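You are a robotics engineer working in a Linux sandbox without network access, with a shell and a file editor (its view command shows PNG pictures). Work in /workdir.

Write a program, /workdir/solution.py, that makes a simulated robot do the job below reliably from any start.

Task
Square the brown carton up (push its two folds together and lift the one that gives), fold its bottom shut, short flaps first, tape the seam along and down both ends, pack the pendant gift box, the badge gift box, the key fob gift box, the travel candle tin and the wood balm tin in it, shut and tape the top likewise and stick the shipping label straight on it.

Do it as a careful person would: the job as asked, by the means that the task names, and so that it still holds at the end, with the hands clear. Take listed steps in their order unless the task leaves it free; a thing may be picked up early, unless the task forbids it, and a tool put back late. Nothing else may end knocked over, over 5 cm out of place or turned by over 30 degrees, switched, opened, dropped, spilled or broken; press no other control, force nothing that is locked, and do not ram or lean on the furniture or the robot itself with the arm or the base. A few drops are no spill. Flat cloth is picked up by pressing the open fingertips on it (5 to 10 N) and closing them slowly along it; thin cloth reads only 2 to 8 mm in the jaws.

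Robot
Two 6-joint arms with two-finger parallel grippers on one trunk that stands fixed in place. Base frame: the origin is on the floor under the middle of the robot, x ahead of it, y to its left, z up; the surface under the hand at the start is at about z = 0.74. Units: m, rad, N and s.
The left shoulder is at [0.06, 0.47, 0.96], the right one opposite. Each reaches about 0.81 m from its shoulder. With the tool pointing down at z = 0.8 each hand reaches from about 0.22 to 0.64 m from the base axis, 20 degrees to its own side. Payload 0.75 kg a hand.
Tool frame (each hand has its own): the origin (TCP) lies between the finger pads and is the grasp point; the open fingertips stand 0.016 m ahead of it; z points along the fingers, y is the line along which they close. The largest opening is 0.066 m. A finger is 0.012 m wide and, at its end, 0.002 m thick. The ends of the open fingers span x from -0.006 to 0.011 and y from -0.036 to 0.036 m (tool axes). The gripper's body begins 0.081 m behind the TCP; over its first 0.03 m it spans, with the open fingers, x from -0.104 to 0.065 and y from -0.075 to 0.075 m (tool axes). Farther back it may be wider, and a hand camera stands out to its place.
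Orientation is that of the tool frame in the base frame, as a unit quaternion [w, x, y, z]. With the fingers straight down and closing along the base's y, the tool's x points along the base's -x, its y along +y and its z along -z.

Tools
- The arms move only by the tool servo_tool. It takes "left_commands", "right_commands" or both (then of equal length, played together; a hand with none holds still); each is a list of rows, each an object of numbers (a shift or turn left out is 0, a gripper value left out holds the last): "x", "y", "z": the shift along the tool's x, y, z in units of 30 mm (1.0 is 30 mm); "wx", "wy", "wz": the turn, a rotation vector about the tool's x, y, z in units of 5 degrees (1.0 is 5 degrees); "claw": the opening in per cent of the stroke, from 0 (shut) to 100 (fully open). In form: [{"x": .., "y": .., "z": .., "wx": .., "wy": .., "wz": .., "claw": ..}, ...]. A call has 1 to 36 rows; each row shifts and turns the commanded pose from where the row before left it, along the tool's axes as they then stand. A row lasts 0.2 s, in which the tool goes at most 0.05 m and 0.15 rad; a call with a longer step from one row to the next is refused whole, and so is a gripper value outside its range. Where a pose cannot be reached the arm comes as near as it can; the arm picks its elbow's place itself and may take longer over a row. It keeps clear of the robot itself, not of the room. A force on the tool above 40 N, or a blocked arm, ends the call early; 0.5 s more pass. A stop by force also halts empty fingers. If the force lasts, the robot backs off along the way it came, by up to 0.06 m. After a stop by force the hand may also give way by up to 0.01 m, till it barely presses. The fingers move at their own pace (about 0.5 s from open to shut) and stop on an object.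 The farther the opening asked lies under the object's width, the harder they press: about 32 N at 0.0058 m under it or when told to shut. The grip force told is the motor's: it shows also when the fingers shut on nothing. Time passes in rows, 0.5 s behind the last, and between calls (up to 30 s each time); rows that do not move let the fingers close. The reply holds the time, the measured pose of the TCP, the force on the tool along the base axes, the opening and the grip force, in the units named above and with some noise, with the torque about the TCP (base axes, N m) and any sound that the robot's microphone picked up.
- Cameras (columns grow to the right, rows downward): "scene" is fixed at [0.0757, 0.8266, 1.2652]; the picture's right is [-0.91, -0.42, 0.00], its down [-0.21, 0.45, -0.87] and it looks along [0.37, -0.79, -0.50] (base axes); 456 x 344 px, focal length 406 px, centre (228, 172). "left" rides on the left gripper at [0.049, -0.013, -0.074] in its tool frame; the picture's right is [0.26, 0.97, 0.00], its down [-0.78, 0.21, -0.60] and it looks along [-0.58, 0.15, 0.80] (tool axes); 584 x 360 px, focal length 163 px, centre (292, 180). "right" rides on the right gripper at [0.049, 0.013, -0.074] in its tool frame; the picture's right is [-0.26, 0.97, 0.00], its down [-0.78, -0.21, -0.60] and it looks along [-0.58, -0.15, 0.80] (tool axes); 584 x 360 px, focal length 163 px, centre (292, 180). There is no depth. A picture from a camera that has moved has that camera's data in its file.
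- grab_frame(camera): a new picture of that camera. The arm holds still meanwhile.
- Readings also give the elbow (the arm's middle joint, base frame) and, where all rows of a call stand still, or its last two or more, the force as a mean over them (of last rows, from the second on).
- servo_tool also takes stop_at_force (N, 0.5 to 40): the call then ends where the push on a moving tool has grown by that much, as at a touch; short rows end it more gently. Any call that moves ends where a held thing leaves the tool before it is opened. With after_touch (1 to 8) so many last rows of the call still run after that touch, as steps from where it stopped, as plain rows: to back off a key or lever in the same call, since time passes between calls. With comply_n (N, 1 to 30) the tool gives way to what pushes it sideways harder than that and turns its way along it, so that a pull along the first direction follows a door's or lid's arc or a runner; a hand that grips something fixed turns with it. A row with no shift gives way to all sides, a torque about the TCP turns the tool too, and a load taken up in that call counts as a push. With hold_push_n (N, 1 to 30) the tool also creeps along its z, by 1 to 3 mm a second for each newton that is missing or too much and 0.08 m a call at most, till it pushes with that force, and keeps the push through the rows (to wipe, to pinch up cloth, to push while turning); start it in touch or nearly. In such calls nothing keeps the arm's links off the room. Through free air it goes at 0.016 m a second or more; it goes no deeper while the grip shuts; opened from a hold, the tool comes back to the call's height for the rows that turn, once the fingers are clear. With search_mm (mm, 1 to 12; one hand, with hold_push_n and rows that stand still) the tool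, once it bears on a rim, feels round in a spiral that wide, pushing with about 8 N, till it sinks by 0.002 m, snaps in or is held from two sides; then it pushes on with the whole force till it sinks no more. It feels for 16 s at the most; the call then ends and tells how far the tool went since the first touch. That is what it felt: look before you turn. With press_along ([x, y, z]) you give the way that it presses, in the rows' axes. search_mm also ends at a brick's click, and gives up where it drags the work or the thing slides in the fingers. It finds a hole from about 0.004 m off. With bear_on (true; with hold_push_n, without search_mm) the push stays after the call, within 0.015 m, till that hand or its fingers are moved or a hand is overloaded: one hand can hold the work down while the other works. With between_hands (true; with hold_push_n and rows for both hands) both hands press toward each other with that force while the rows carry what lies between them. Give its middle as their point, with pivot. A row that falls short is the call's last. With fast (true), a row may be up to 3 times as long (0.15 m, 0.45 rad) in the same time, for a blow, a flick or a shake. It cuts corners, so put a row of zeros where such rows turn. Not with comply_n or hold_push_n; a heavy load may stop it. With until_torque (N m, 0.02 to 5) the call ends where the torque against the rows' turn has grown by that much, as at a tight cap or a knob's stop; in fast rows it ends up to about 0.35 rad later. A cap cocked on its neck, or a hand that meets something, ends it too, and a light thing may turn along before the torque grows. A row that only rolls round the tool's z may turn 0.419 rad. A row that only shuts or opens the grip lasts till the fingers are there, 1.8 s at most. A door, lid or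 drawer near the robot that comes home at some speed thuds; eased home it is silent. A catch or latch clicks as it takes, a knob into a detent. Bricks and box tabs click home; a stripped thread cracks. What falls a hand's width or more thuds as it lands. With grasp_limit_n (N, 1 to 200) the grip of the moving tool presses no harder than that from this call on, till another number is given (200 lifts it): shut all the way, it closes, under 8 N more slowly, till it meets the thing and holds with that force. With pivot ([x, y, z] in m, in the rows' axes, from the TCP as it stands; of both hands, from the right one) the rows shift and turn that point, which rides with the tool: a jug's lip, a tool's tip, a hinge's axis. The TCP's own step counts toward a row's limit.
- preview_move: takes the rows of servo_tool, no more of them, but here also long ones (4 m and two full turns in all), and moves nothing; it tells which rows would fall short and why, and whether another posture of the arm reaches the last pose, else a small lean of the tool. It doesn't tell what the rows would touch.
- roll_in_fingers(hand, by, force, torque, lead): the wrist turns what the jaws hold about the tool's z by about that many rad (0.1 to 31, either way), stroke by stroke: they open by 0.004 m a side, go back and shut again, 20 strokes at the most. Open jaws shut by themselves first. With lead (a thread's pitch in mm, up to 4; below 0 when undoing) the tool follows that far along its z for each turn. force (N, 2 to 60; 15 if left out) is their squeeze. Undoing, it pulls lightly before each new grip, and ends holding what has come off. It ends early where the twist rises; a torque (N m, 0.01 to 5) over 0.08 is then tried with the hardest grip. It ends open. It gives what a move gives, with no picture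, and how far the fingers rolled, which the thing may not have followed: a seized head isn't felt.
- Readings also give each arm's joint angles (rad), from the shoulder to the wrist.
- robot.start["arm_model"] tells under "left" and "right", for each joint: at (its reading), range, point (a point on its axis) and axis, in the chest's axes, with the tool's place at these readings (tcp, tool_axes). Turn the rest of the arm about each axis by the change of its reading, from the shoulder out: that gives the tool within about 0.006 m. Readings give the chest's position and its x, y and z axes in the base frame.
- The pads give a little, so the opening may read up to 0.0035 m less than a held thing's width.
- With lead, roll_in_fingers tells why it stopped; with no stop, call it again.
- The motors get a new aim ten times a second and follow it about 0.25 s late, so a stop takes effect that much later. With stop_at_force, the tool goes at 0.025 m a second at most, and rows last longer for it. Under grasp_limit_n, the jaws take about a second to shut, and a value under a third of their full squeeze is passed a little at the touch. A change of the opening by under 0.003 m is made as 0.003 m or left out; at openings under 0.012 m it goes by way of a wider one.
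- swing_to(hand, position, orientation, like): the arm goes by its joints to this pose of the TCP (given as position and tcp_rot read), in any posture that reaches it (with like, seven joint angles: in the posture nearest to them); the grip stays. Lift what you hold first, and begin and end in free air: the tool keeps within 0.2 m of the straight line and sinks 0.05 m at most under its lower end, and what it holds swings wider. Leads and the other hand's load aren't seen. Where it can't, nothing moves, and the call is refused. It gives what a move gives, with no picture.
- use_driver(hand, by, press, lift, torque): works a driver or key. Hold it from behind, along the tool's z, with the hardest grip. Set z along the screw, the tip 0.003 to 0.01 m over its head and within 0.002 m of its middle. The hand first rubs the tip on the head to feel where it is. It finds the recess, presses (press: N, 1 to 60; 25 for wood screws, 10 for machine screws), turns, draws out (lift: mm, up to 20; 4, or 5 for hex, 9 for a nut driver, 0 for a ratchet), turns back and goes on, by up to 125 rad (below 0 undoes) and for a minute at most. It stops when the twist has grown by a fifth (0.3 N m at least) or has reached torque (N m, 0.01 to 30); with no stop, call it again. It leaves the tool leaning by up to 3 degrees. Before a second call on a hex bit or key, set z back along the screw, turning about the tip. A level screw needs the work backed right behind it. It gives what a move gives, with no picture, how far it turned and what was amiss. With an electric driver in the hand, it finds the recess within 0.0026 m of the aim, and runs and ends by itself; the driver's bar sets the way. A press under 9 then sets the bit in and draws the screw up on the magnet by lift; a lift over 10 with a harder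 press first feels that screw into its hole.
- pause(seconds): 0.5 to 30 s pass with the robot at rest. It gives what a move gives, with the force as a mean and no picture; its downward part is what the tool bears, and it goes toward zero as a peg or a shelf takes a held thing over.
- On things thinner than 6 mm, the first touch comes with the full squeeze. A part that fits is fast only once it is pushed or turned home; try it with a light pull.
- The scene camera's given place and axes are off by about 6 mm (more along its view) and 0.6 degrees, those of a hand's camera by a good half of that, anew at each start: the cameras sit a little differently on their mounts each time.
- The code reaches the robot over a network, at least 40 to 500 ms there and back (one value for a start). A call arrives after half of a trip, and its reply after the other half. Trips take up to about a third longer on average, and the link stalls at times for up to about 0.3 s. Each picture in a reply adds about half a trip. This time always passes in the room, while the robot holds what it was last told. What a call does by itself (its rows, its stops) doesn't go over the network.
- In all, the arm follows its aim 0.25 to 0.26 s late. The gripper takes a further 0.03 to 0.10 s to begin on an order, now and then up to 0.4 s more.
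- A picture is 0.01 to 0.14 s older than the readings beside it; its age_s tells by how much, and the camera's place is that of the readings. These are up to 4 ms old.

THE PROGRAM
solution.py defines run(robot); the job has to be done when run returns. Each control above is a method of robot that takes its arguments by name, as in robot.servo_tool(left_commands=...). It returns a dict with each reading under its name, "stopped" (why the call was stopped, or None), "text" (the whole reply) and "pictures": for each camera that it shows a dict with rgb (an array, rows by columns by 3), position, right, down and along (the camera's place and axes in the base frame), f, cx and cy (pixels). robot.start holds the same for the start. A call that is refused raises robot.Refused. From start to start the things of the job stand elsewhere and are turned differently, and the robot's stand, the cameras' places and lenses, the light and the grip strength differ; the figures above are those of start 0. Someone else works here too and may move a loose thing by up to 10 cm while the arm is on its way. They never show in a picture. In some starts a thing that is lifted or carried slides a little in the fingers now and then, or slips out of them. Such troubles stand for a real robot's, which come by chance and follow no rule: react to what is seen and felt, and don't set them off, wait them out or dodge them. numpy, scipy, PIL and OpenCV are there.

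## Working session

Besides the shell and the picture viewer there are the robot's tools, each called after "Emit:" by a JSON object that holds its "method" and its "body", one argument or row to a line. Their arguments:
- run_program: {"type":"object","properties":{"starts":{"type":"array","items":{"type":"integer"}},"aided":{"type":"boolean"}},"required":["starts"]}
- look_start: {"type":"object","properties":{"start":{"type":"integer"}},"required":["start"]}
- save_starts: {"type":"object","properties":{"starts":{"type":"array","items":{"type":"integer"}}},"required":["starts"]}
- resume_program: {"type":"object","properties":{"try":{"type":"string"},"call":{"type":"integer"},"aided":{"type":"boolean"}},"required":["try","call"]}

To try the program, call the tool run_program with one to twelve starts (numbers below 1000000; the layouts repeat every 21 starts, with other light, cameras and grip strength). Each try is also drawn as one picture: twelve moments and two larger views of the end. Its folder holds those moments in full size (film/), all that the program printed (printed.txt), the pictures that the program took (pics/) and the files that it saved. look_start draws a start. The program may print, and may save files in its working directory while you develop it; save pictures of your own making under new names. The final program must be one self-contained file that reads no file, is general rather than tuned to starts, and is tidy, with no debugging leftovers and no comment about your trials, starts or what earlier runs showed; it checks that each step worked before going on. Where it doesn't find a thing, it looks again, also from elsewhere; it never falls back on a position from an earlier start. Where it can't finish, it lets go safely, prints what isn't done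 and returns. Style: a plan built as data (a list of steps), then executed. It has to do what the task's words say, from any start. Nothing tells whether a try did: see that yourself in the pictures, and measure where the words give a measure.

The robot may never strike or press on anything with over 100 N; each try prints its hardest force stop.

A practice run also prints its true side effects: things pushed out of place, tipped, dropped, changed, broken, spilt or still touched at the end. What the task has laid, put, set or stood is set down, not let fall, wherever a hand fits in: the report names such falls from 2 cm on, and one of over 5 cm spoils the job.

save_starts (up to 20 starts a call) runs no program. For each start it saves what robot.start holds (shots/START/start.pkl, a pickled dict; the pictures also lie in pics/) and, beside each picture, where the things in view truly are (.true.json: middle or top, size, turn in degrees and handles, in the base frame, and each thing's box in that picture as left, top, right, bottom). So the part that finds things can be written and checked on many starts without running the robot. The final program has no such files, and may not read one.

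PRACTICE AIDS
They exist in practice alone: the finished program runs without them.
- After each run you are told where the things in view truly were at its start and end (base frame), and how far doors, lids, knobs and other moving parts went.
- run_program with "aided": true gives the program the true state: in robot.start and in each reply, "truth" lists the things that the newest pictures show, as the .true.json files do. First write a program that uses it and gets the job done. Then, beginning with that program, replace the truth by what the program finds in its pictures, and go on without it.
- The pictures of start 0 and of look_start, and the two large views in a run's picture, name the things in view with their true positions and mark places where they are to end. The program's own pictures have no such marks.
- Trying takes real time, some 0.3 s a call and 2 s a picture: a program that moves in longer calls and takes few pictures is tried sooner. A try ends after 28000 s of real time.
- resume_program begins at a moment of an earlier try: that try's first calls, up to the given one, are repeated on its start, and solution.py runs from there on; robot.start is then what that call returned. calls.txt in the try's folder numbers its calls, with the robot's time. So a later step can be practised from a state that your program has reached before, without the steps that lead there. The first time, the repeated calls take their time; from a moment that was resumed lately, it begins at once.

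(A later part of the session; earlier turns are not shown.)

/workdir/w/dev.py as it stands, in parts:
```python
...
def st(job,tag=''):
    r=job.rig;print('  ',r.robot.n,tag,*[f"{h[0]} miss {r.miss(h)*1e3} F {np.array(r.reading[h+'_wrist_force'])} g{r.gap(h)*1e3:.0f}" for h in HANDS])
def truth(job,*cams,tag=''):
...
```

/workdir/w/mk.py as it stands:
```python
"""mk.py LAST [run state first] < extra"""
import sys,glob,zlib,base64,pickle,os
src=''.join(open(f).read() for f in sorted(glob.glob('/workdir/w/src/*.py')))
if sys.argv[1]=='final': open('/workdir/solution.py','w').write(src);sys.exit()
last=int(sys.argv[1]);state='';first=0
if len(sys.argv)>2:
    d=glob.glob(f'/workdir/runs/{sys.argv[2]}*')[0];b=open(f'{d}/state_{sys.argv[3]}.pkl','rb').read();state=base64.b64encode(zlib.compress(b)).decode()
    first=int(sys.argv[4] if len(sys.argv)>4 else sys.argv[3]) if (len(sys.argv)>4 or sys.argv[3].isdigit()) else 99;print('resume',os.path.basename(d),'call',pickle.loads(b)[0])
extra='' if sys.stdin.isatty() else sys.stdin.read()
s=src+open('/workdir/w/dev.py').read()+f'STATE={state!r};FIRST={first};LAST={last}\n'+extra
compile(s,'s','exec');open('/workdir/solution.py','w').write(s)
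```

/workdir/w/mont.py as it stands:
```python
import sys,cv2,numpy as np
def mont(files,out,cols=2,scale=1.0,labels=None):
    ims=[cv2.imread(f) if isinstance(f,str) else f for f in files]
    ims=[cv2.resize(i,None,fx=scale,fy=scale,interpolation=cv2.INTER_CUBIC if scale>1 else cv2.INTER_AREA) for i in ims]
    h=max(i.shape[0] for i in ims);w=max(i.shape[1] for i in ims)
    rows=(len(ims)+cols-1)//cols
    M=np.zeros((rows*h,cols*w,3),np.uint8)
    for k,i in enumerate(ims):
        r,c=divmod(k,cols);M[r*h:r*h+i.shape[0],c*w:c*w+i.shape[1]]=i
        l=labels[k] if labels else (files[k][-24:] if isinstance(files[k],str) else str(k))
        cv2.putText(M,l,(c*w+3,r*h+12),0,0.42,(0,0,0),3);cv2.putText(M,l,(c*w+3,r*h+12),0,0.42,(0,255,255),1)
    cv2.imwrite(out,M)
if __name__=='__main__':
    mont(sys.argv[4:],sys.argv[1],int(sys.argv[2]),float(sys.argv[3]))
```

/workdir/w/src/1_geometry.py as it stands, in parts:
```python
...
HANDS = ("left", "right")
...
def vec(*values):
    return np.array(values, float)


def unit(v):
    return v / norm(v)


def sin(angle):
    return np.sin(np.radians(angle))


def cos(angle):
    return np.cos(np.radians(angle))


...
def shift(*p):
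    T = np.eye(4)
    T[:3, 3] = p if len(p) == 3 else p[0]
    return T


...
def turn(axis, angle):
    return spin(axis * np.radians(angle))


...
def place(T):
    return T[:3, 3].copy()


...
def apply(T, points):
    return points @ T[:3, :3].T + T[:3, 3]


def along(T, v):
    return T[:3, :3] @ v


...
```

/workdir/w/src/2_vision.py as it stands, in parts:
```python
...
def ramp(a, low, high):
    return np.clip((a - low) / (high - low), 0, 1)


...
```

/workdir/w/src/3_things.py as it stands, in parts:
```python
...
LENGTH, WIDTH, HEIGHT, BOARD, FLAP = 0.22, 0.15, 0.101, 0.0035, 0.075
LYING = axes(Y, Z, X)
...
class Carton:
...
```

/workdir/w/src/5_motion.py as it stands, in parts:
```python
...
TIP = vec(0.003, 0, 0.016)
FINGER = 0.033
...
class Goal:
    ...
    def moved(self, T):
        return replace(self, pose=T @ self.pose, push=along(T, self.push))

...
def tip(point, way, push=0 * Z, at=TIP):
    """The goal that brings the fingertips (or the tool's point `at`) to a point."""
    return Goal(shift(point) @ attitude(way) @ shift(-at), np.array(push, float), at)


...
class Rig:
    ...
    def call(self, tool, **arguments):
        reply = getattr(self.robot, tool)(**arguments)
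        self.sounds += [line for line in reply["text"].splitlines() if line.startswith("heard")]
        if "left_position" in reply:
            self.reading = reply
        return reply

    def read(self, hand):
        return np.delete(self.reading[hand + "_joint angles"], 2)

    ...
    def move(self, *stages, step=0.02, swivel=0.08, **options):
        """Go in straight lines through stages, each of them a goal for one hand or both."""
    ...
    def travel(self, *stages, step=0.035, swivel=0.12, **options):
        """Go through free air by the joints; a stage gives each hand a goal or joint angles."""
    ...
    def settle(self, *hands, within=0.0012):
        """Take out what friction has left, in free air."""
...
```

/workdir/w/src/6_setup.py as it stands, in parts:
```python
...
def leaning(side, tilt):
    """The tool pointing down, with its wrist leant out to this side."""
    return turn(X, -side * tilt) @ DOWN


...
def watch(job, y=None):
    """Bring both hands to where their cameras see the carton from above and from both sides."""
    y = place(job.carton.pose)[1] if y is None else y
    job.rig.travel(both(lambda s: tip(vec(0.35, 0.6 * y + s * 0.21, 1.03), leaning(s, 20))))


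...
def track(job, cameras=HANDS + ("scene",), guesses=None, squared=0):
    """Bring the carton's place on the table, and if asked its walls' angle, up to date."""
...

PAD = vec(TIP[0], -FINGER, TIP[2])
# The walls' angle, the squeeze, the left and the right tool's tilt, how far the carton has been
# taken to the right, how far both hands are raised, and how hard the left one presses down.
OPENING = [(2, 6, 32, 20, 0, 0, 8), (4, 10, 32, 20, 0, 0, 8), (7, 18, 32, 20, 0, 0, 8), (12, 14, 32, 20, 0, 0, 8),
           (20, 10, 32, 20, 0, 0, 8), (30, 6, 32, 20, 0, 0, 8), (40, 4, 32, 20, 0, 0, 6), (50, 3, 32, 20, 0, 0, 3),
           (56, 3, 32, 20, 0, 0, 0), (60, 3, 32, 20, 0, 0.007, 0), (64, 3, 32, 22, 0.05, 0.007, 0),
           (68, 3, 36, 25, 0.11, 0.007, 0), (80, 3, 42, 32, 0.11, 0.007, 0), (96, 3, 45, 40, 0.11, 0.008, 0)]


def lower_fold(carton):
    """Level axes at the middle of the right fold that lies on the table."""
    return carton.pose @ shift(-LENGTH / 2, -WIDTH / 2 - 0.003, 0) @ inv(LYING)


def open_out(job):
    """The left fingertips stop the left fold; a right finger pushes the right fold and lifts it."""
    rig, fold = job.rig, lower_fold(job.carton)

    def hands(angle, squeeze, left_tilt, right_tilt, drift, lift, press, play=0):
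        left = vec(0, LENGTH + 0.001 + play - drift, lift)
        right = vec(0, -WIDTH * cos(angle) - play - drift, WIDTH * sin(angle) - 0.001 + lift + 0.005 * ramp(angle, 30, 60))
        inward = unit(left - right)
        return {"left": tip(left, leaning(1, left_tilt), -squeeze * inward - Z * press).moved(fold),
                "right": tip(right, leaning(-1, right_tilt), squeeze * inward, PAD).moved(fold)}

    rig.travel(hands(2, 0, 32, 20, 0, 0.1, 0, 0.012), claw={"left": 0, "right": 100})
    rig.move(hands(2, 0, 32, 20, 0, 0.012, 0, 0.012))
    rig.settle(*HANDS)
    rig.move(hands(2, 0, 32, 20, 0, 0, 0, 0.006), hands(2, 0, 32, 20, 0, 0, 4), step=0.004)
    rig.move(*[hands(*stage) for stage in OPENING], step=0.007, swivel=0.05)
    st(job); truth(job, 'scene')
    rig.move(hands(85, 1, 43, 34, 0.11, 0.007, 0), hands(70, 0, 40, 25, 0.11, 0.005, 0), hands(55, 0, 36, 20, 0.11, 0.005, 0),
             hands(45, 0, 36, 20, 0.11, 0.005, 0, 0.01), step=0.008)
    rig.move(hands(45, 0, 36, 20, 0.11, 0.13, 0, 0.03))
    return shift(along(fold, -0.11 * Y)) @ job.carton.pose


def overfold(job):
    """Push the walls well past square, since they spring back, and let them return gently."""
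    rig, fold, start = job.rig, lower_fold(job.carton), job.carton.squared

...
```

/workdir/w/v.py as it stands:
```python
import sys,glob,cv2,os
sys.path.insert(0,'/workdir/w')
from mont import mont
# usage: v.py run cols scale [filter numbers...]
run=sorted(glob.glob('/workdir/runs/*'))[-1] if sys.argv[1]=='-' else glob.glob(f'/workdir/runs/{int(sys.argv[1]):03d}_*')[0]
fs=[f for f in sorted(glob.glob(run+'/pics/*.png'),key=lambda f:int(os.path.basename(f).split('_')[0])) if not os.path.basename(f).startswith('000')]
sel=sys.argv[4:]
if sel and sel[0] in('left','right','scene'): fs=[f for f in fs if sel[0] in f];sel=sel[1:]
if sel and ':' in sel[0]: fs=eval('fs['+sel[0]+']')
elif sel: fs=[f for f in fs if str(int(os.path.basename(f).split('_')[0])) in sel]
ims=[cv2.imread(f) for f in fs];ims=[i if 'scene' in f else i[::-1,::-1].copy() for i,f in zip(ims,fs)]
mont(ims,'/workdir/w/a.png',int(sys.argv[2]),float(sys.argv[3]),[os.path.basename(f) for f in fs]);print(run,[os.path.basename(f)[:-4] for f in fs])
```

Emit:
{"method": "resume_program", "body": {
  "try": "050_start14",
  "call": 33,
  "aided": true
}}

```text
start 14: the program ran to its end; ended at 199 s after 68 calls; force stops 1, the hardest at 40 N; side effects: order gun is still touched; picture: runs/053_start14/film.png
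truly, at the start (base frame, m): brown carton middle [0.425, 0.105, 0.742], turned -90.0 degrees; pendant gift box middle [0.31, 0.295, 0.753], turned -86.0 degrees; brown carton inside top [0.38, 0.105, 0.818], turned -90.0 degrees; badge gift box middle [0.315, 0.39, 0.756], turned -96.0 degrees; key fob gift box middle [0.395, 0.3, 0.751], turned -93.0 degrees; travel candle tin middle [0.405, 0.4, 0.759], turned -90.0 degrees; wood balm tin middle [0.435, -0.39, 0.752], turned -90.0 degrees; shipping label middle [0.54, 0.34, 0.815], turned -90.0 degrees; brown carton back bottom flap middle [0.336, -0.045, 0.751], turned to 0.0 degrees (shut 90.0, open 0.0); brown carton right bottom flap middle [0.34, -0.08, 0.744], turned to -0.0 degrees (shut 90.0, open 0.0); brown carton front bottom flap middle [0.336, 0.105, 0.742], turned to 0.0 degrees (shut 90.0, open 0.0); brown carton back wall middle [0.425, -0.045, 0.751], turned to 178.0 degrees (shut 90.0, open 0.0); brown carton left bottom flap middle [0.34, 0.14, 0.748], turned to 0.0 degrees (shut 90.0, open 0.0); brown carton left wall middle [0.425, 0.14, 0.748], turned to 2.0 degrees (shut 90.0, open 0.0); brown carton back top flap middle [0.514, -0.045, 0.751], turned to 0.0 degrees (shut 90.0, open 0.0); label feeder middle [0.566, 0.34, 0.777], turned -90.0 degrees
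truly, at the end (base frame, m): brown carton middle [0.428, 0.095, 0.742], turned -91.0 degrees; pendant gift box middle [0.31, 0.295, 0.753], turned -86.0 degrees; brown carton inside top [0.383, 0.096, 0.818], turned -91.0 degrees; badge gift box middle [0.315, 0.39, 0.756], turned -96.0 degrees; key fob gift box middle [0.395, 0.3, 0.751], turned -93.0 degrees; travel candle tin middle [0.405, 0.4, 0.759], turned -90.0 degrees; wood balm tin middle [0.435, -0.39, 0.752], turned -90.0 degrees; shipping label middle [0.54, 0.34, 0.815], turned -90.0 degrees; brown carton left wall middle [0.429, 0.146, 0.79], turned to 36.6 degrees (shut 90.0, open 0.0); brown carton right wall middle [0.425, -0.076, 0.787], turned to 36.6 degrees (shut 90.0, open 0.0); brown carton left bottom flap middle [0.344, 0.147, 0.79], turned to -0.0 degrees (shut 90.0, open 0.0); brown carton left top flap middle [0.514, 0.144, 0.79], turned to -0.0 degrees (shut 90.0, open 0.0); brown carton right top flap middle [0.51, -0.078, 0.787], turned to -0.1 degrees (shut 90.0, open 0.0); brown carton right bottom flap middle [0.34, -0.075, 0.787], turned to -0.1 degrees (shut 90.0, open 0.0); brown carton back wall middle [0.426, -0.025, 0.835], turned to 143.4 degrees (shut 90.0, open 0.0); red tape gun middle [0.453, -0.28, 0.769], turned 4.0 degrees
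truly, parts that move: brown carton back bottom flap turns from 90 (shut) to 0 (open) degrees: 0 at the start, 0 to 0 on the way, 0 at the end; brown carton right bottom flap turns from 90 (shut) to 0 (open) degrees: -0 at the start, -0.1 to -0 on the way, -0.1 at the end; brown carton front bottom flap turns from 90 (shut) to 0 (open) degrees: 0 at the start, 0 to 0 on the way, 0 at the end; brown carton back wall turns from 90 (shut) to 0 (open) degrees: 178 at the start, 83.4 to 178 on the way, 143.4 at the end; brown carton left bottom flap turns from 90 (shut) to 0 (open) degrees: 0 at the start, 0 to 0 on the way, -0 at the end; brown carton left wall turns from 90 (shut) to 0 (open) degrees: 2 at the start, 2 to 96.6 on the way, 36.6 at the end; brown carton back top flap turns from 90 (shut) to 0 (open) degrees: 0 at the start, 0 to 0 on the way, 0 at the end; brown carton left top flap turns from 90 (shut) to 0 (open) degrees: 0 at the start, 0 to 0 on the way, -0 at the end
5 0.90
      match [ 1.9 50.6 -0.3 -3.2] [0.3 0.5 0.1 0.2] 768 0.90
   >> 72  front [0.426, 0.043, 0.742] yaw -1.0 tilt 0 est [426.6  45.5 742. ] -0.6 37 wall 36.3
   78 54.79155326701172 l miss [2.2 1.4 2.1] F [ 6.2 -3.1 -3.2] g0 r miss [ 2.  -2.2 -2.4] F [-0.9 -1.9 -4. ] g0
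   >> 79  front [0.427, 0.046, 0.743] yaw 0.0 tilt 1 est [426.6  45.5 742. ] -0.6 37 wall 51.6
   80 82.19436884467447 l miss [3.4 1.9 1.9] F [ 5.4 -0.7 -3. ] g0 r miss [ 4.7 -4.6 -1.5] F [-5.2 -6.1  2.5] g0
   >> 81  front [0.428, 0.066, 0.758] yaw 0.0 tilt 8 est [426.6  45.5 742. ] -0.6 37 wall 57.7
   82 109.59718442233722 l miss [2.1 2.5 0.5] F [0.5 2.1 2.4] g0 r miss [ 4.9 -4.2 -1.7] F [-5.4 -6.8  2. ] g0
   >> 83  front [0.43, 0.107, 0.779] yaw -1.0 tilt 20 est [426.6  45.5 742. ] -0.6 37 wall 43.1
   84 137.0 l miss [ 9.9  5.4 16.2] F [-2.5  5.8 19.7] g0 r miss [ 31.  -25.7   0.9] F [ -5.7 -19.9   5.3] g0
   >> 85  front [0.442, 0.143, 0.767] yaw 3.0 tilt 14 est [426.6  45.5 742. ] -0.6 37 wall 43.3
   86 120.0 l miss [2.9 5.9 0.5] F [ 0.9  1.4 -3.2] g0 r miss [ 1.9 -2.  -2.5] F [ 6.8  3.8 -3.5] g0
   >> 87  front [0.43, 0.135, 0.779] yaw -1.0 tilt 20 est [426.6  45.5 742. ] -0.6 37 wall 32.2
   88 105.0 l miss [0.9 1.1 0.7] F [ 0.   0.3 -3.5] g0 r miss [ 0.2 -0.3 -1.8] F [ 5.9  4.8 -4.2] g0
   >> 89  front [0.428, 0.117, 0.777] yaw -1.0 tilt 18 est [426.6  45.5 742. ] -0.6 37 wall 34.8
   90 90.0 l miss [0.6 1.5 0.3] F [-0.9  0.8 -4.8] g0 r miss [-0.1  0.4 -3.1] F [ 5.7  3.7 -4.5] g0
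   >> 91  front [0.428, 0.1, 0.77] yaw -1.0 tilt 15 est [426.6  45.5 742. ] -0.6 37 wall 38.0
   >> 93  front [0.428, 0.094, 0.756] yaw -1.0 tilt 7 est [426.6  45.5 742. ] -0.6 37 wall 43.7
      match [ 0.4 -1.1 -0.3 -1.6] [ 0.3 10.2  0.2  4.7] 283 0.42
      match [  0.7  13.6  -0.3 -17.8] [0.3 3.  0.2 0.9] 402 0.52
      match [  1.1  51.4  -0.2 -13.2] [0.3 0.4 0.1 0.2] 807 0.91
   >> 98  front [0.428, 0.095, 0.742] yaw -1.0 tilt 0 est [427.7  96.9 742. ] -0.8 37 wall 36.6
    # 100 STOP stopped in row 6 (right hand): the force on the tool passed its limit at 40 N (the readings are from after the stop); the commanded pose is now the measured one
FAILED at call 100 Blocked stopped in row 6 (right hand): the force on the tool passed its limit at 40 N (the readings are from after the stop); the commanded pose is now the measured one ['square_up:855', 'overfold:842', 'move:629', 'play:903', 'play:617']
   >> 101  front [0.428, 0.095, 0.742] yaw -1.0 tilt 0 est [427.7  96.9 742. ] -0.8 37 wall 36.6
```

```bash
cd /workdir; head -12 runs/053_start14/printed.txt | cut -c1-170; python3 w/v.py 53 3 1.2 scene
```

```text
   41  l miss [ 2.  -1.6  3.4] F [1.2 3.1 2. ] g0 r miss [ 1.8 -2.5  0.4] F [-4.9 -6.6  0.4] g66
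   >> 42  c [426.9   2.1 830.6] yaw -0.3 est-true [ -2.8 104.9 -12.6] [0.1 0.4 0.5] wall 96.5
      match [  0.1  -2.   -0.5 -15.3] [0.3 0.4 0.1 0.2] 837 0.92
   >> 48  front [0.424, -0.007, 0.742] yaw -1.0 tilt 0 est [424.7  -5.1 742. ] -0.3 40 wall 39.3
   52 57.38125035598431 l miss [0.9 1.7 0. ] F [ 7.3 -2.7 -3.2] g0 r miss [ 1.4 -4.1  0.2] F [-0.7 -1.9 -4.5] g0
   >> 53  front [0.424, -0.005, 0.745] yaw 0.0 tilt 2 est [424.7  -5.1 742. ] -0.3 40 wall 52.1
   54 83.92083357065621 l miss [ 0.7  1.6 -0.3] F [ 5.6 -1.3 -3.1] g0 r miss [ 2.6 -5.2 -0.6] F [-4.5 -5.6  2.7] g0
   >> 55  front [0.425, 0.014, 0.76] yaw -1.0 tilt 10 est [424.7  -5.1 742. ] -0.3 40 wall 57.9
   56 110.4604167853281 l miss [ 0.2  0.5 -0.1] F [2.5 0.1 2.5] g0 r miss [ 3.1 -5.6 -0.6] F [-4.7 -5.5  2.6] g0
   >> 57  front [0.427, 0.053, 0.78] yaw -1.0 tilt 20 est [424.7  -5.1 742. ] -0.3 40 wall 44.3
   58 137.0 l miss [ 9.6  3.3 15.2] F [-2.   5.7 18. ] g0 r miss [ 29.3 -28.9  -0.3] F [ -5.8 -19.8   6.4] g0
   >> 59  front [0.44, 0.087, 0.767] yaw 3.0 tilt 13 est [424.7  -5.1 742. ] -0.3 40 wall 45.0
/workdir/runs/053_start14 ['047_scene', '058_scene', '065_scene', '071_scene', '073_scene', '075_scene', '077_scene', '079_scene', '081_scene', '083_scene', '085_scene', '090_scene', '098_scene', '100_scene', '102_scene', '104_scene', '106_scene', '108_scene', '110_scene', '112_scene', '117_scene', '120_scene']
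```

View /workdir/w/a.png

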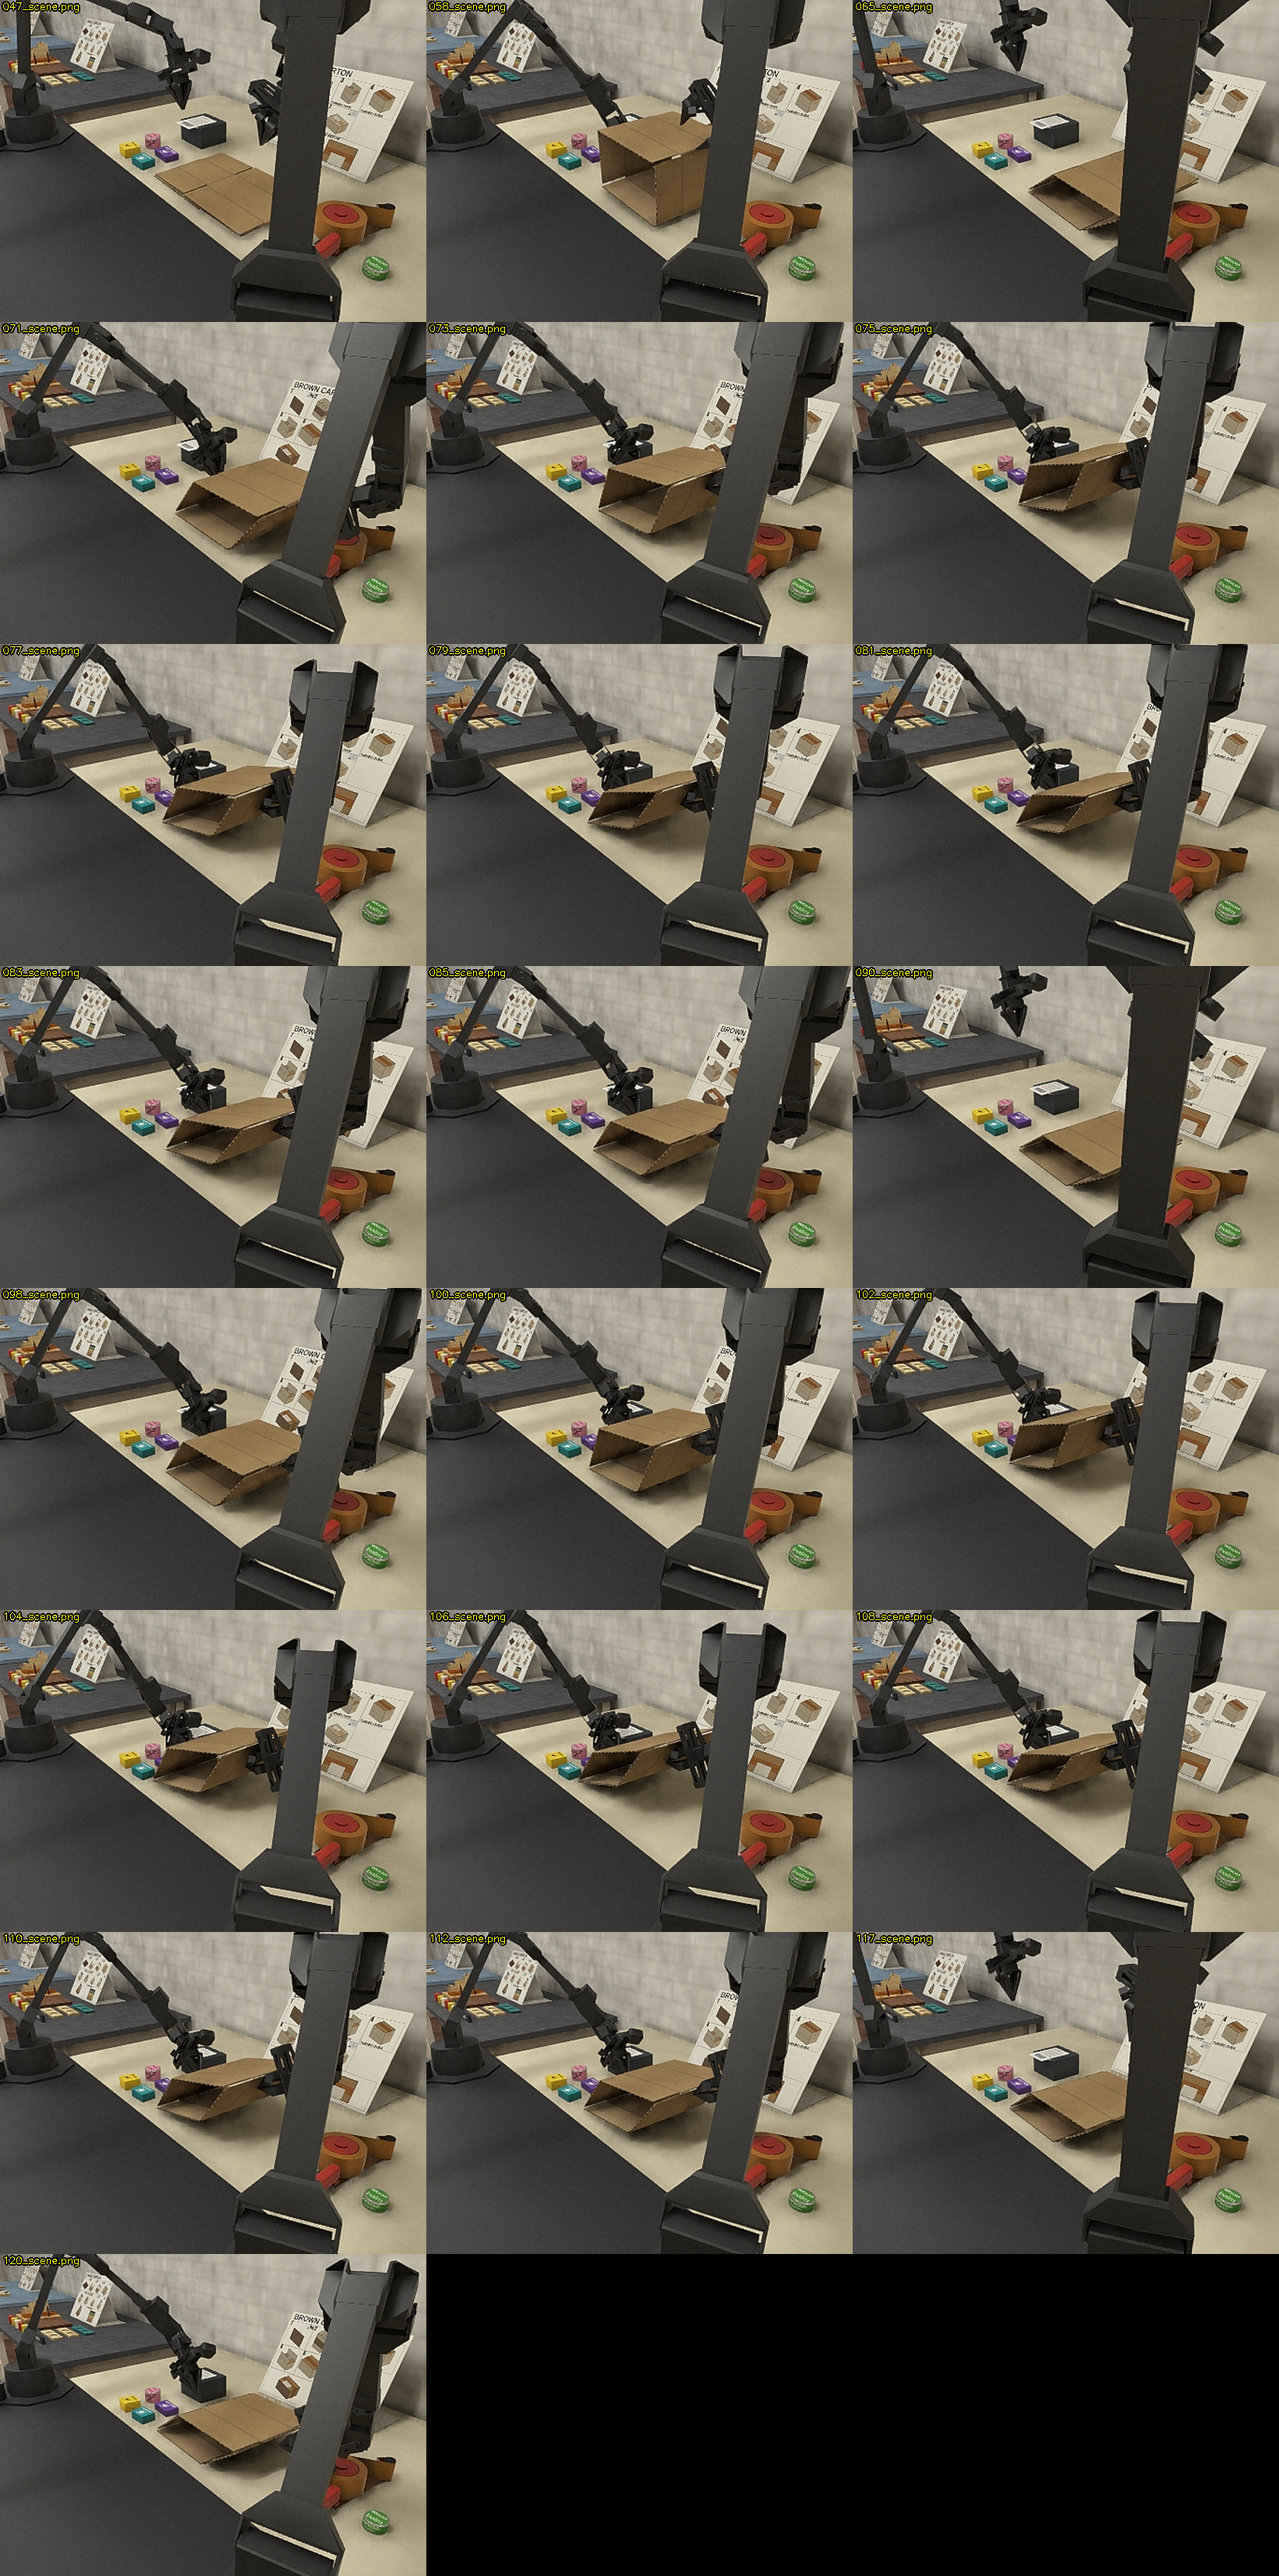

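```bash
cd /workdir; cat runs/026_start14/printed.txt | cut -c1-230 | tail -32; sed -n '/^def run/,$p' runs/026_start14/solution.py | cut -c1-220 | head -40; sed -n 40,60p runs/051_start14/calls.txt | cut -c1-100; tail -14 runs/051_start14/printed.txt | cut -c1-170
```

```text
   >> 1 C [0.426, 0.119, 0.75] yaw -88.0 tilt 4; lewa 60.6; bawa 119.4; riwa 60.6; leto -0; lebo -0; babo -0; ribo -0; bato -0
[0.42975419 0.23413941 0.7475467 ] [ 0.42917397 -0.05747986  0.89554578]
[-0.00058021 -0.00132187  0.02117922]
(68, 0.1, 0, 36, 25, -0.004) L [0.43  0.127 0.75 ] [-5.2  6.9  4.9] R [ 0.426 -0.13   0.894] [ 7.4  4.1 -0.6] d 0.295 None
   >> 3 C [0.425, 0.012, 0.743] yaw -89.0 tilt 1; lewa 77.8; bawa 102.2; leto -0; riwa 77.8; lebo -0; babo 0; bato 0; ribo -0
(86, 0.1, 0, 46, 35, -0.004) L [0.431 0.12  0.752] [2.  0.6 1.2] R [ 0.426 -0.093  0.909] [-4.3 -5.8 -0.4] d 0.264 None
   >> 5 C [0.426, 0.001, 0.749] yaw -89.0 tilt 4; lewa 93.1; leto -0; bawa 86.9; lebo -0; riwa 93.1; babo 0; bato 0; ribo -0
(92, 0.1, 0.05, 70, 45) L [0.428 0.121 0.805] [1.5 1.3 0.4] R [ 0.426 -0.071  0.911] [3.9 2.2 1. ] d 0.219 None
   >> 7 C [0.435, -0.009, 0.766] yaw -86.0 tilt 7; lewa 110.7; leto -0; lebo -0; bawa 69.3; riwa 110.7; bato 0; rito -0; babo 0
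(108, 0.1, 0.06, 80, 55) L [0.427 0.136 0.812] [0.8 0.4 0. ] R [ 0.428 -0.034  0.91 ] [-0.9 -2.4  1.9] d 0.196 None
   >> 9 C [0.435, 0.0, 0.776] yaw -86.0 tilt 11; lewa 123; leto -0; lebo -0; bawa 57; riwa 123; bato 0; rito -0; babo 0
(124, 0.1, 0.07, 90, 60) L [0.417 0.144 0.822] [-6.6  0.4 15.5] R [ 0.444 -0.013  0.89 ] [ -5.1 -13.7   4.4] d 0.174 None
   >> 11 C [0.435, 0.008, 0.776] yaw -80.0 tilt 10; lewa 135; leto -0; lebo -0; bawa 45; riwa 135; bato 0; rito -0; babo 0
(80, 0.1, 0.07, 80, 60, 0, -0.03) L [0.423 0.14  0.814] [ 6.  -2.2 -5.1] R [ 0.425 -0.131  0.904] [ 7.5  2.4 -3. ] d 0.286 None
   >> 13 C [0.413, 0.009, 0.742] yaw -92.0 tilt 0; lewa 85.8; leto -0; lebo -0; riwa 85.8; bawa 94.2; rito -0; bato 0; ribo -0
def run(robot):
    b=Bot(robot);show(b,('scene',),())
    tl=lambda: pt(b,'left');tr=lambda: pt(b,'right',-.033)
    l0,r0=tl(),tr();print(l0,r0)
    x=.425;zl=l0[2];th0=61
    w=lambda th,s: A(0,-s*np.cos(rad(th)),s*np.sin(rad(th)))
    off=r0-(l0+A(0,-.22,0)+w(th0,.145));print(off)
    def st(th,sh,s,tL,tR,dz=0,sq=.006):
        a=l0+A(0,-sh,0)
        return tip(a+w(th,s)+A(0,-sq,dz),RL(tL)),tip(a+A(0,-.22+sq,0)+w(th,.145)+off,RR(tR),y=-.033)
    def to(*S):
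        P=[st(*s) for s in S]
        b.go(left=[p[0] for p in P],right=[p[1] for p in P],step=.008,ang=.05,quiet=True)
        print(S[-1],'L',np.round(tl(),3),b.F('left'),'R',np.round(tr(),3),b.F('right'),'d %.3f'%np.linalg.norm(tl()-tr()),b.last['stopped']);show(b,('scene',),())
    to((64,.05,0,32,22,-.004),(68,.1,0,36,25,-.004))
    to((76,.1,0,44,30,-.004),(86,.1,0,46,35,-.004))
    to((88,.1,.02,55,40),(92,.1,.05,70,45))
    to((100,.1,.055,75,50),(108,.1,.06,80,55))
    to((116,.1,.065,85,60),(124,.1,.07,90,60))
    to((110,.1,.07,85,60,0,0),(95,.1,.07,80,60,0,-.005),(80,.1,.07,80,60,0,-.03))
40 89.6 s servo_tool
41 90.0 s grab_frame
42 93.0 s servo_tool
43 93.4 s grab_frame
44 97.8 s servo_tool
45 98.2 s grab_frame
46 103.4 s servo_tool
47 103.8 s grab_frame
48 107.2 s servo_tool
49 107.6 s grab_frame
50 110.8 s servo_tool
51 111.2 s grab_frame
52 113.6 s servo_tool
53 114.0 s grab_frame
54 118.7 s servo_tool
55 119.1 s grab_frame
56 121.7 s servo_tool
57 123.9 s servo_tool
58 124.3 s grab_frame
59 125.0 s grab_frame
60 125.6 s grab_frame
   >> 45  front [0.428, 0.108, 0.754] yaw 1.0 tilt 3 est [424.1 106.9 742. ] 0.2 2 wall 54.3
   46 76 l miss [0.8 0.7 0.4] F [0.7 0.6 0.6] g0 r miss [1.4 0.7 1.8] F [-3.9 -4.   1. ] g66
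   >> 47  front [0.427, -0.004, 0.753] yaw 0.0 tilt 1 est [424.1 106.9 742. ] 0.2 2 wall 74.8
   48 92 l miss [-2.  -1.2  0.1] F [ 5.6 -1.3 -7.4] g0 r miss [-1.3  2.7  1.3] F [ 1.3 -1.1  2.9] g66
   >> 49  front [0.426, 0.002, 0.781] yaw 0.0 tilt 16 est [424.1 106.9 742. ] 0.2 2 wall 104.1
   50 120 l miss [-2.9 -4.2  1.7] F [ 4.2 -1.2 -3.5] g0 r miss [-2.4  3.2  1.9] F [-5.7 -5.3  0.9] g66
   >> 51  front [0.425, 0.037, 0.796] yaw 0.0 tilt 21 est [424.1 106.9 742. ] 0.2 2 wall 122.1
   52 138 l miss [-5.7 -6.7  3.1] F [ 1.4 -0.6  0.6] g0 r miss [-9.5  8.4  2.3] F [-5.8 -6.1  0.9] g66
   >> 53  front [0.422, 0.054, 0.791] yaw 1.0 tilt 24 est [424.1 106.9 742. ] 0.2 2 wall 134.0
   54 92 l miss [-0.4  0.5 -0.2] F [ 0.   1.5 -4.4] g0 r miss [-2.3  3.1  2.2] F [ 7.1  3.2 -2.3] g66
   >> 55  front [0.428, 0.016, 0.783] yaw 1.0 tilt 22 est [424.1 106.9 742. ] 0.2 2 wall 67.3
      track [ -2.9  36.6   1.1 -21.2] [0.7 0.4 0.3 0.3] 394 0.96
[2] square the carton up: done, call 60, t 123.9
   >> 60  front [0.422, 0.031, 0.742] yaw 1.0 tilt 0 est [421.7  33.6 742. ] 1.3 67 wall 67.0
```

```bash
cd /workdir; python3 w/mk.py 1 050_start14 2 <<'E'
def extra(job):
    rig, fold = job.rig, lower_fold(job.carton)
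    def hands(angle, squeeze, left_tilt, right_tilt, drift, lift, press, play=0, tipped=0):
        T = shift(0, -drift, lift) @ turn(X, tipped)
        left = apply(T, vec(0, LENGTH + 0.001 + play, 0))
        right = apply(T, vec(0, -WIDTH * cos(angle) - play, WIDTH * sin(angle) - 0.001 + 0.005 * ramp(angle, 30, 60)))
        inward = unit(left - right)
        return {"left": tip(left, leaning(1, left_tilt), -squeeze * inward - Z * press).moved(fold),
                "right": tip(right, leaning(-1, right_tilt), squeeze * inward, PAD).moved(fold)}
    def go(*S): rig.move(*[hands(*s) for s in S],step=.007,swivel=.05);st(job,S[-1][:2]);truth(job,'scene')
    rig.travel(hands(2, 0, 32, 20, 0, 0.1, 0, 0.012), claw={"left": 0, "right": 100})
    rig.move(hands(2, 0, 32, 20, 0, 0.012, 0, 0.012))
    rig.settle(*HANDS)
    rig.move(hands(2, 0, 32, 20, 0, 0, 0, 0.006), hands(2, 0, 32, 20, 0, 0, 4), step=0.004)
    go(*OPENING)
    rig.call('pause',seconds=30)
    go((85, 1, 43, 34, 0.11, 0.007, 0),(75, 1, 40, 28, 0.11, 0.007, 0))
    go((62, 1, 36, 22, 0.11, 0.007, 0))
    go((50, 1, 36, 20, 0.11, 0.007, 0))
    go(*OPENING[-4:-1],(92,3,50,42,.11,.005,0,0,10),(105,3,56,48,.11,.005,0,0,16),(120,3,62,54,.11,.005,0,0,21),(137,4,68,58,.11,.005,0,0,25))
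    go((137,10,68,58,.11,.005,0,0,25))
    go((137,18,68,58,.11,.005,0,0,25))
    go((137,4,68,58,.11,.005,0,0,25),(120,3,62,54,.11,.005,0,0,21),(110,3,56,48,.11,.005,0,0,16))
    go((100,2,50,42,.11,.005,0,0,8))
    go((90,1,46,38,.11,.005,0,0,2))
    go((80,0,46,38,.11,.005,0,0.02,0))
E
```

```text
resume 050_start14 call 33
```

Emit:
{"method": "resume_program", "body": {
  "try": "050_start14",
  "call": 33,
  "aided": true
}}

```text
start 14: the program ran to its end; ended at 168 s after 31 calls; force stops 0; side effects: none; picture: runs/054_start14/film.png
truly, at the start (base frame, m): brown carton middle [0.425, 0.105, 0.742], turned -90.0 degrees; pendant gift box middle [0.31, 0.295, 0.753], turned -86.0 degrees; brown carton inside top [0.38, 0.105, 0.818], turned -90.0 degrees; badge gift box middle [0.315, 0.39, 0.756], turned -96.0 degrees; key fob gift box middle [0.395, 0.3, 0.751], turned -93.0 degrees; travel candle tin middle [0.405, 0.4, 0.759], turned -90.0 degrees; wood balm tin middle [0.435, -0.39, 0.752], turned -90.0 degrees; shipping label middle [0.54, 0.34, 0.815], turned -90.0 degrees; brown carton back bottom flap middle [0.336, -0.045, 0.751], turned to 0.0 degrees (shut 90.0, open 0.0); brown carton right bottom flap middle [0.34, -0.08, 0.744], turned to -0.0 degrees (shut 90.0, open 0.0); brown carton front bottom flap middle [0.336, 0.105, 0.742], turned to 0.0 degrees (shut 90.0, open 0.0); brown carton back wall middle [0.425, -0.045, 0.751], turned to 178.0 degrees (shut 90.0, open 0.0); brown carton left bottom flap middle [0.34, 0.14, 0.748], turned to 0.0 degrees (shut 90.0, open 0.0); brown carton left wall middle [0.425, 0.14, 0.748], turned to 2.0 degrees (shut 90.0, open 0.0); brown carton back top flap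 middle [0.514, -0.045, 0.751], turned to 0.0 degrees (shut 90.0, open 0.0); label feeder middle [0.566, 0.34, 0.777], turned -90.0 degrees
truly, at the end (base frame, m): brown carton middle [0.424, -0.008, 0.742], turned -90.0 degrees; pendant gift box middle [0.31, 0.295, 0.753], turned -86.0 degrees; brown carton inside top [0.379, -0.008, 0.818], turned -90.0 degrees; badge gift box middle [0.315, 0.39, 0.756], turned -96.0 degrees; key fob gift box middle [0.395, 0.3, 0.751], turned -93.0 degrees; travel candle tin middle [0.405, 0.4, 0.759], turned -90.0 degrees; wood balm tin middle [0.435, -0.39, 0.752], turned -90.0 degrees; shipping label middle [0.54, 0.34, 0.815], turned -90.0 degrees; brown carton back wall middle [0.423, -0.113, 0.853], turned to 134.1 degrees (shut 90.0, open 0.0); brown carton left wall middle [0.424, 0.051, 0.799], turned to 45.9 degrees (shut 90.0, open 0.0); brown carton back top flap middle [0.512, -0.113, 0.853], turned to 0.0 degrees (shut 90.0, open 0.0); brown carton back bottom flap middle [0.334, -0.112, 0.853], turned to 0.0 degrees (shut 90.0, open 0.0); brown carton left top flap middle [0.509, 0.05, 0.799], turned to 0.0 degrees (shut 90.0, open 0.0); brown carton left bottom flap middle [0.339, 0.051, 0.799], turned to 0.0 degrees (shut 90.0, open 0.0); brown carton right wall middle [0.423, -0.172, 0.796], turned to 45.9 degrees (shut 90.0, open 0.0); brown carton right top flap middle [0.508, -0.172, 0.796], turned to -0.0 degrees (shut 90.0, open 0.0)
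truly, parts that move: brown carton back bottom flap turns from 90 (shut) to 0 (open) degrees: 0 at the start, 0 to 0 on the way, 0 at the end; brown carton right bottom flap turns from 90 (shut) to 0 (open) degrees: -0 at the start, -0 to -0 on the way, -0 at the end; brown carton front bottom flap turns from 90 (shut) to 0 (open) degrees: 0 at the start, 0 to 0.1 on the way, 0.1 at the end; brown carton back wall turns from 90 (shut) to 0 (open) degrees: 178 at the start, 83.6 to 178 on the way, 134.1 at the end; brown carton left bottom flap turns from 90 (shut) to 0 (open) degrees: 0 at the start, 0 to 0 on the way, 0 at the end; brown carton left wall turns from 90 (shut) to 0 (open) degrees: 2 at the start, 2 to 96.4 on the way, 45.9 at the end; brown carton back top flap turns from 90 (shut) to 0 (open) degrees: 0 at the start, 0 to 0 on the way, 0 at the end; brown carton left top flap turns from 90 (shut) to 0 (open) degrees: 0 at the start, 0 to 0 on the way, 0 at the end
   41 (96, 3) l miss [ 1.5 -0.4  2.2] F [1.8 3.5 1.5] g0 r miss [ 0.  -0.8  0.1] F [-5.5 -7.1  0.4] g66
   >> 42  c [427.1   3.4 829.2] yaw 0.1 est-true [ -2.9 103.5 -11.2] [ 0.1 -0.3  0.1] wall 96.4
   44 (75, 1) l miss [-1.6 -1.6 -1.1] F [-0.5  0.9 -4.5] g0 r miss [0.3 0.1 1.8] F [ 6.8  4.1 -0.9] g66
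   >> 45  front [0.424, -0.008, 0.742] yaw 0.0 tilt 0 est [424.1 106.9 742. ] 0.2 2 wall 45.900000000000006
   46 (62, 1) l miss [-1.6 -2.9  1. ] F [ 0.2 -0.4 -3.4] g0 r miss [-3.2  2.6  2.4] F [ 6.1  4.1 -1.9] g66
   >> 47  front [0.424, -0.008, 0.742] yaw 0.0 tilt 0 est [424.1 106.9 742. ] 0.2 2 wall 45.900000000000006
   48 (50, 1) l miss [-0.5 -3.3  1.4] F [ 1.3 -0.7 -3.4] g0 r miss [-0.4  2.6  3.5] F [ 6.2  4.7 -1. ] g66
   >> 49  front [0.424, -0.008, 0.742] yaw 0.0 tilt 0 est [424.1 106.9 742. ] 0.2 2 wall 45.900000000000006
   51 (137, 4) l miss [-7.4 -8.7  4. ] F [ 1.2 -1.2  1.6] g0 r miss [-7.5  7.3  1.9] F [-4.7 -4.   0.9] g66
   >> 52  front [0.424, -0.008, 0.742] yaw 0.0 tilt 0 est [424.1 106.9 742. ] 0.2 2 wall 45.900000000000006
   53 (137, 10) l miss [-15.3 -20.7  10.1] F [-1.   0.  -4.1] g0 r miss [-19.6  18.8   1.9] F [-4.3 -3.2  1. ] g66
   >> 54  front [0.424, -0.008, 0.742] yaw 0.0 tilt 0 est [424.1 106.9 742. ] 0.2 2 wall 45.900000000000006
   55 (137, 18) l miss [-28.3 -35.4  17.2] F [-0.6 -0.3 -4.6] g0 r miss [-35.9  32.5   1.6] F [-4.3 -2.8  0.6] g66
   >> 56  front [0.424, -0.008, 0.742] yaw 0.0 tilt 0 est [424.1 106.9 742. ] 0.2 2 wall 45.900000000000006
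   57 (110, 3) l miss [-3.1 -6.8  5.4] F [-2.1  2.2 -0.1] g0 r miss [-3.4  5.6  1.9] F [ 1.   1.3 -3.4] g66
   >> 58  front [0.424, -0.008, 0.742] yaw 0.0 tilt 0 est [424.1 106.9 742. ] 0.2 2 wall 45.900000000000006
   59 (100, 2) l miss [-2.3 -5.3  4.3] F [-4.7  3.7  2.1] g0 r miss [-2.3  3.6  3. ] F [-2.4 -1.5 -2.5] g66
   >> 60  front [0.424, -0.008, 0.742] yaw 0.0 tilt 0 est [424.1 106.9 742. ] 0.2 2 wall 45.900000000000006
   61 (90, 1) l miss [-1.9 -2.2  2.1] F [-5.3  3.2  3.1] g0 r miss [-1.8  2.2  2.1] F [ 0.3 -0.1 -4.3] g66
   >> 62  front [0.424, -0.008, 0.742] yaw 0.0 tilt 0 est [424.1 106.9 742. ] 0.2 2 wall 45.900000000000006
   63 (80, 0) l miss [-1.3 -2.6  1.4] F [ 2.1 -1.   2.2] g0 r miss [0.3 2.1 1.6] F [ 7.2  3.6 -2.2] g66
   >> 64  front [0.424, -0.008, 0.742] yaw 0.0 tilt 0 est [424.1 106.9 742. ] 0.2 2 wall 45.900000000000006
```

```bash
cd /workdir; python3 - <<'E'
s=open('w/src/6_setup.py').read()
a=s.index('PAD = vec')
s=s[:a]+'''PAD = vec(TIP[0], -FINGER, TIP[2])
# The walls' angle, the squeeze, the left and the right tool's tilt, how far the carton has been
# taken to the right, how far it is tipped up on the left, and how hard the left hand presses down.
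SQUARING = [(2, 6, 32, 20, 0, 0, 8), (4, 10, 32, 20, 0, 0, 8), (7, 18, 32, 20, 0, 0, 8), (12, 14, 32, 20, 0, 0, 8),
            (20, 10, 32, 20, 0, 0, 8), (30, 6, 32, 20, 0, 0, 8), (40, 4, 32, 20, 0, 0, 6), (50, 3, 32, 22, 0, 0, 3),
            (56, 3, 32, 24, 0, 0, 0), (60, 3, 32, 25, 0, 2, 0), (64, 3, 32, 26, 0.05, 2, 0), (68, 3, 36, 28, 0.11, 2, 0),
            (80, 3, 44, 35, 0.11, 4, 0), (92, 3, 50, 42, 0.11, 10, 0), (105, 3, 56, 48, 0.11, 16, 0),
            (120, 3, 62, 54, 0.11, 21, 0), (137, 4, 68, 58, 0.11, 25, 0)]
EASING = [(120, 3, 62, 54, 0.11, 21, 0), (105, 2, 56, 48, 0.11, 14, 0), (95, 1, 48, 42, 0.11, 6, 0),
          (88, 0, 44, 38, 0.11, 1, 0), (80, 0, 42, 36, 0.11, 1, 0)]


def square_up(job):
    """The left fingertips stop the left fold; a right finger pushes the right fold and lifts it.

    The walls are pushed well past square, since they spring back, and are let return gently.
    """
    rig, start = job.rig, job.carton
    fold = start.pose @ shift(-LENGTH / 2, -WIDTH / 2 - 0.003, 0) @ inv(LYING)

    def hands(angle, squeeze, left_tilt, right_tilt, drift, tipped, press, play=0, lift=0):
        T = shift(0, -drift, lift) @ turn(X, tipped)
        reach, out = WIDTH - 0.012 * ramp(angle, 35, 60), 0.003 * ramp(angle, 35, 60) * vec(0, -sin(angle), -cos(angle))
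        left = apply(T, vec(0, LENGTH + 0.001 + play, 0))
        right = apply(T, vec(0, -reach * cos(angle) - play, reach * sin(angle) - 0.001) + out)
        inward = unit(left - right)
        return {"left": tip(left, leaning(1, left_tilt), -squeeze * inward - Z * press).moved(fold),
                "right": tip(right, leaning(-1, right_tilt), squeeze * inward, PAD).moved(fold)}

    rig.travel(hands(2, 0, 32, 20, 0, 0, 0, 0.012, 0.1), claw={"left": 0, "right": 100})
    rig.move(hands(2, 0, 32, 20, 0, 0, 0, 0.012, 0.012))
    rig.settle(*HANDS)
    rig.move(hands(2, 0, 32, 20, 0, 0, 0, 0.006), hands(2, 0, 32, 20, 0, 0, 4), step=0.004)
    for part in (SQUARING[:12], SQUARING[12:], EASING[:2], EASING[2:4], EASING[4:]):
        rig.move(*[hands(*stage) for stage in part], step=0.007, swivel=0.05); st(job); truth(job, 'scene')
    rig.move(hands(*EASING[-1], 0.012), hands(*EASING[-1], 0.03, 0.13))
    pose = shift(along(fold, -0.11 * Y)) @ start.pose
    watch(job, place(pose)[1])
    track(job, guesses=[Carton(pose, angle) for angle in (86, 70, 50)], squared=8)
'''
open('w/src/6_setup.py','w').write(s)
E
python3 w/mk.py 2 050_start14 2 </dev/null
```

```text
resume 050_start14 call 33
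```

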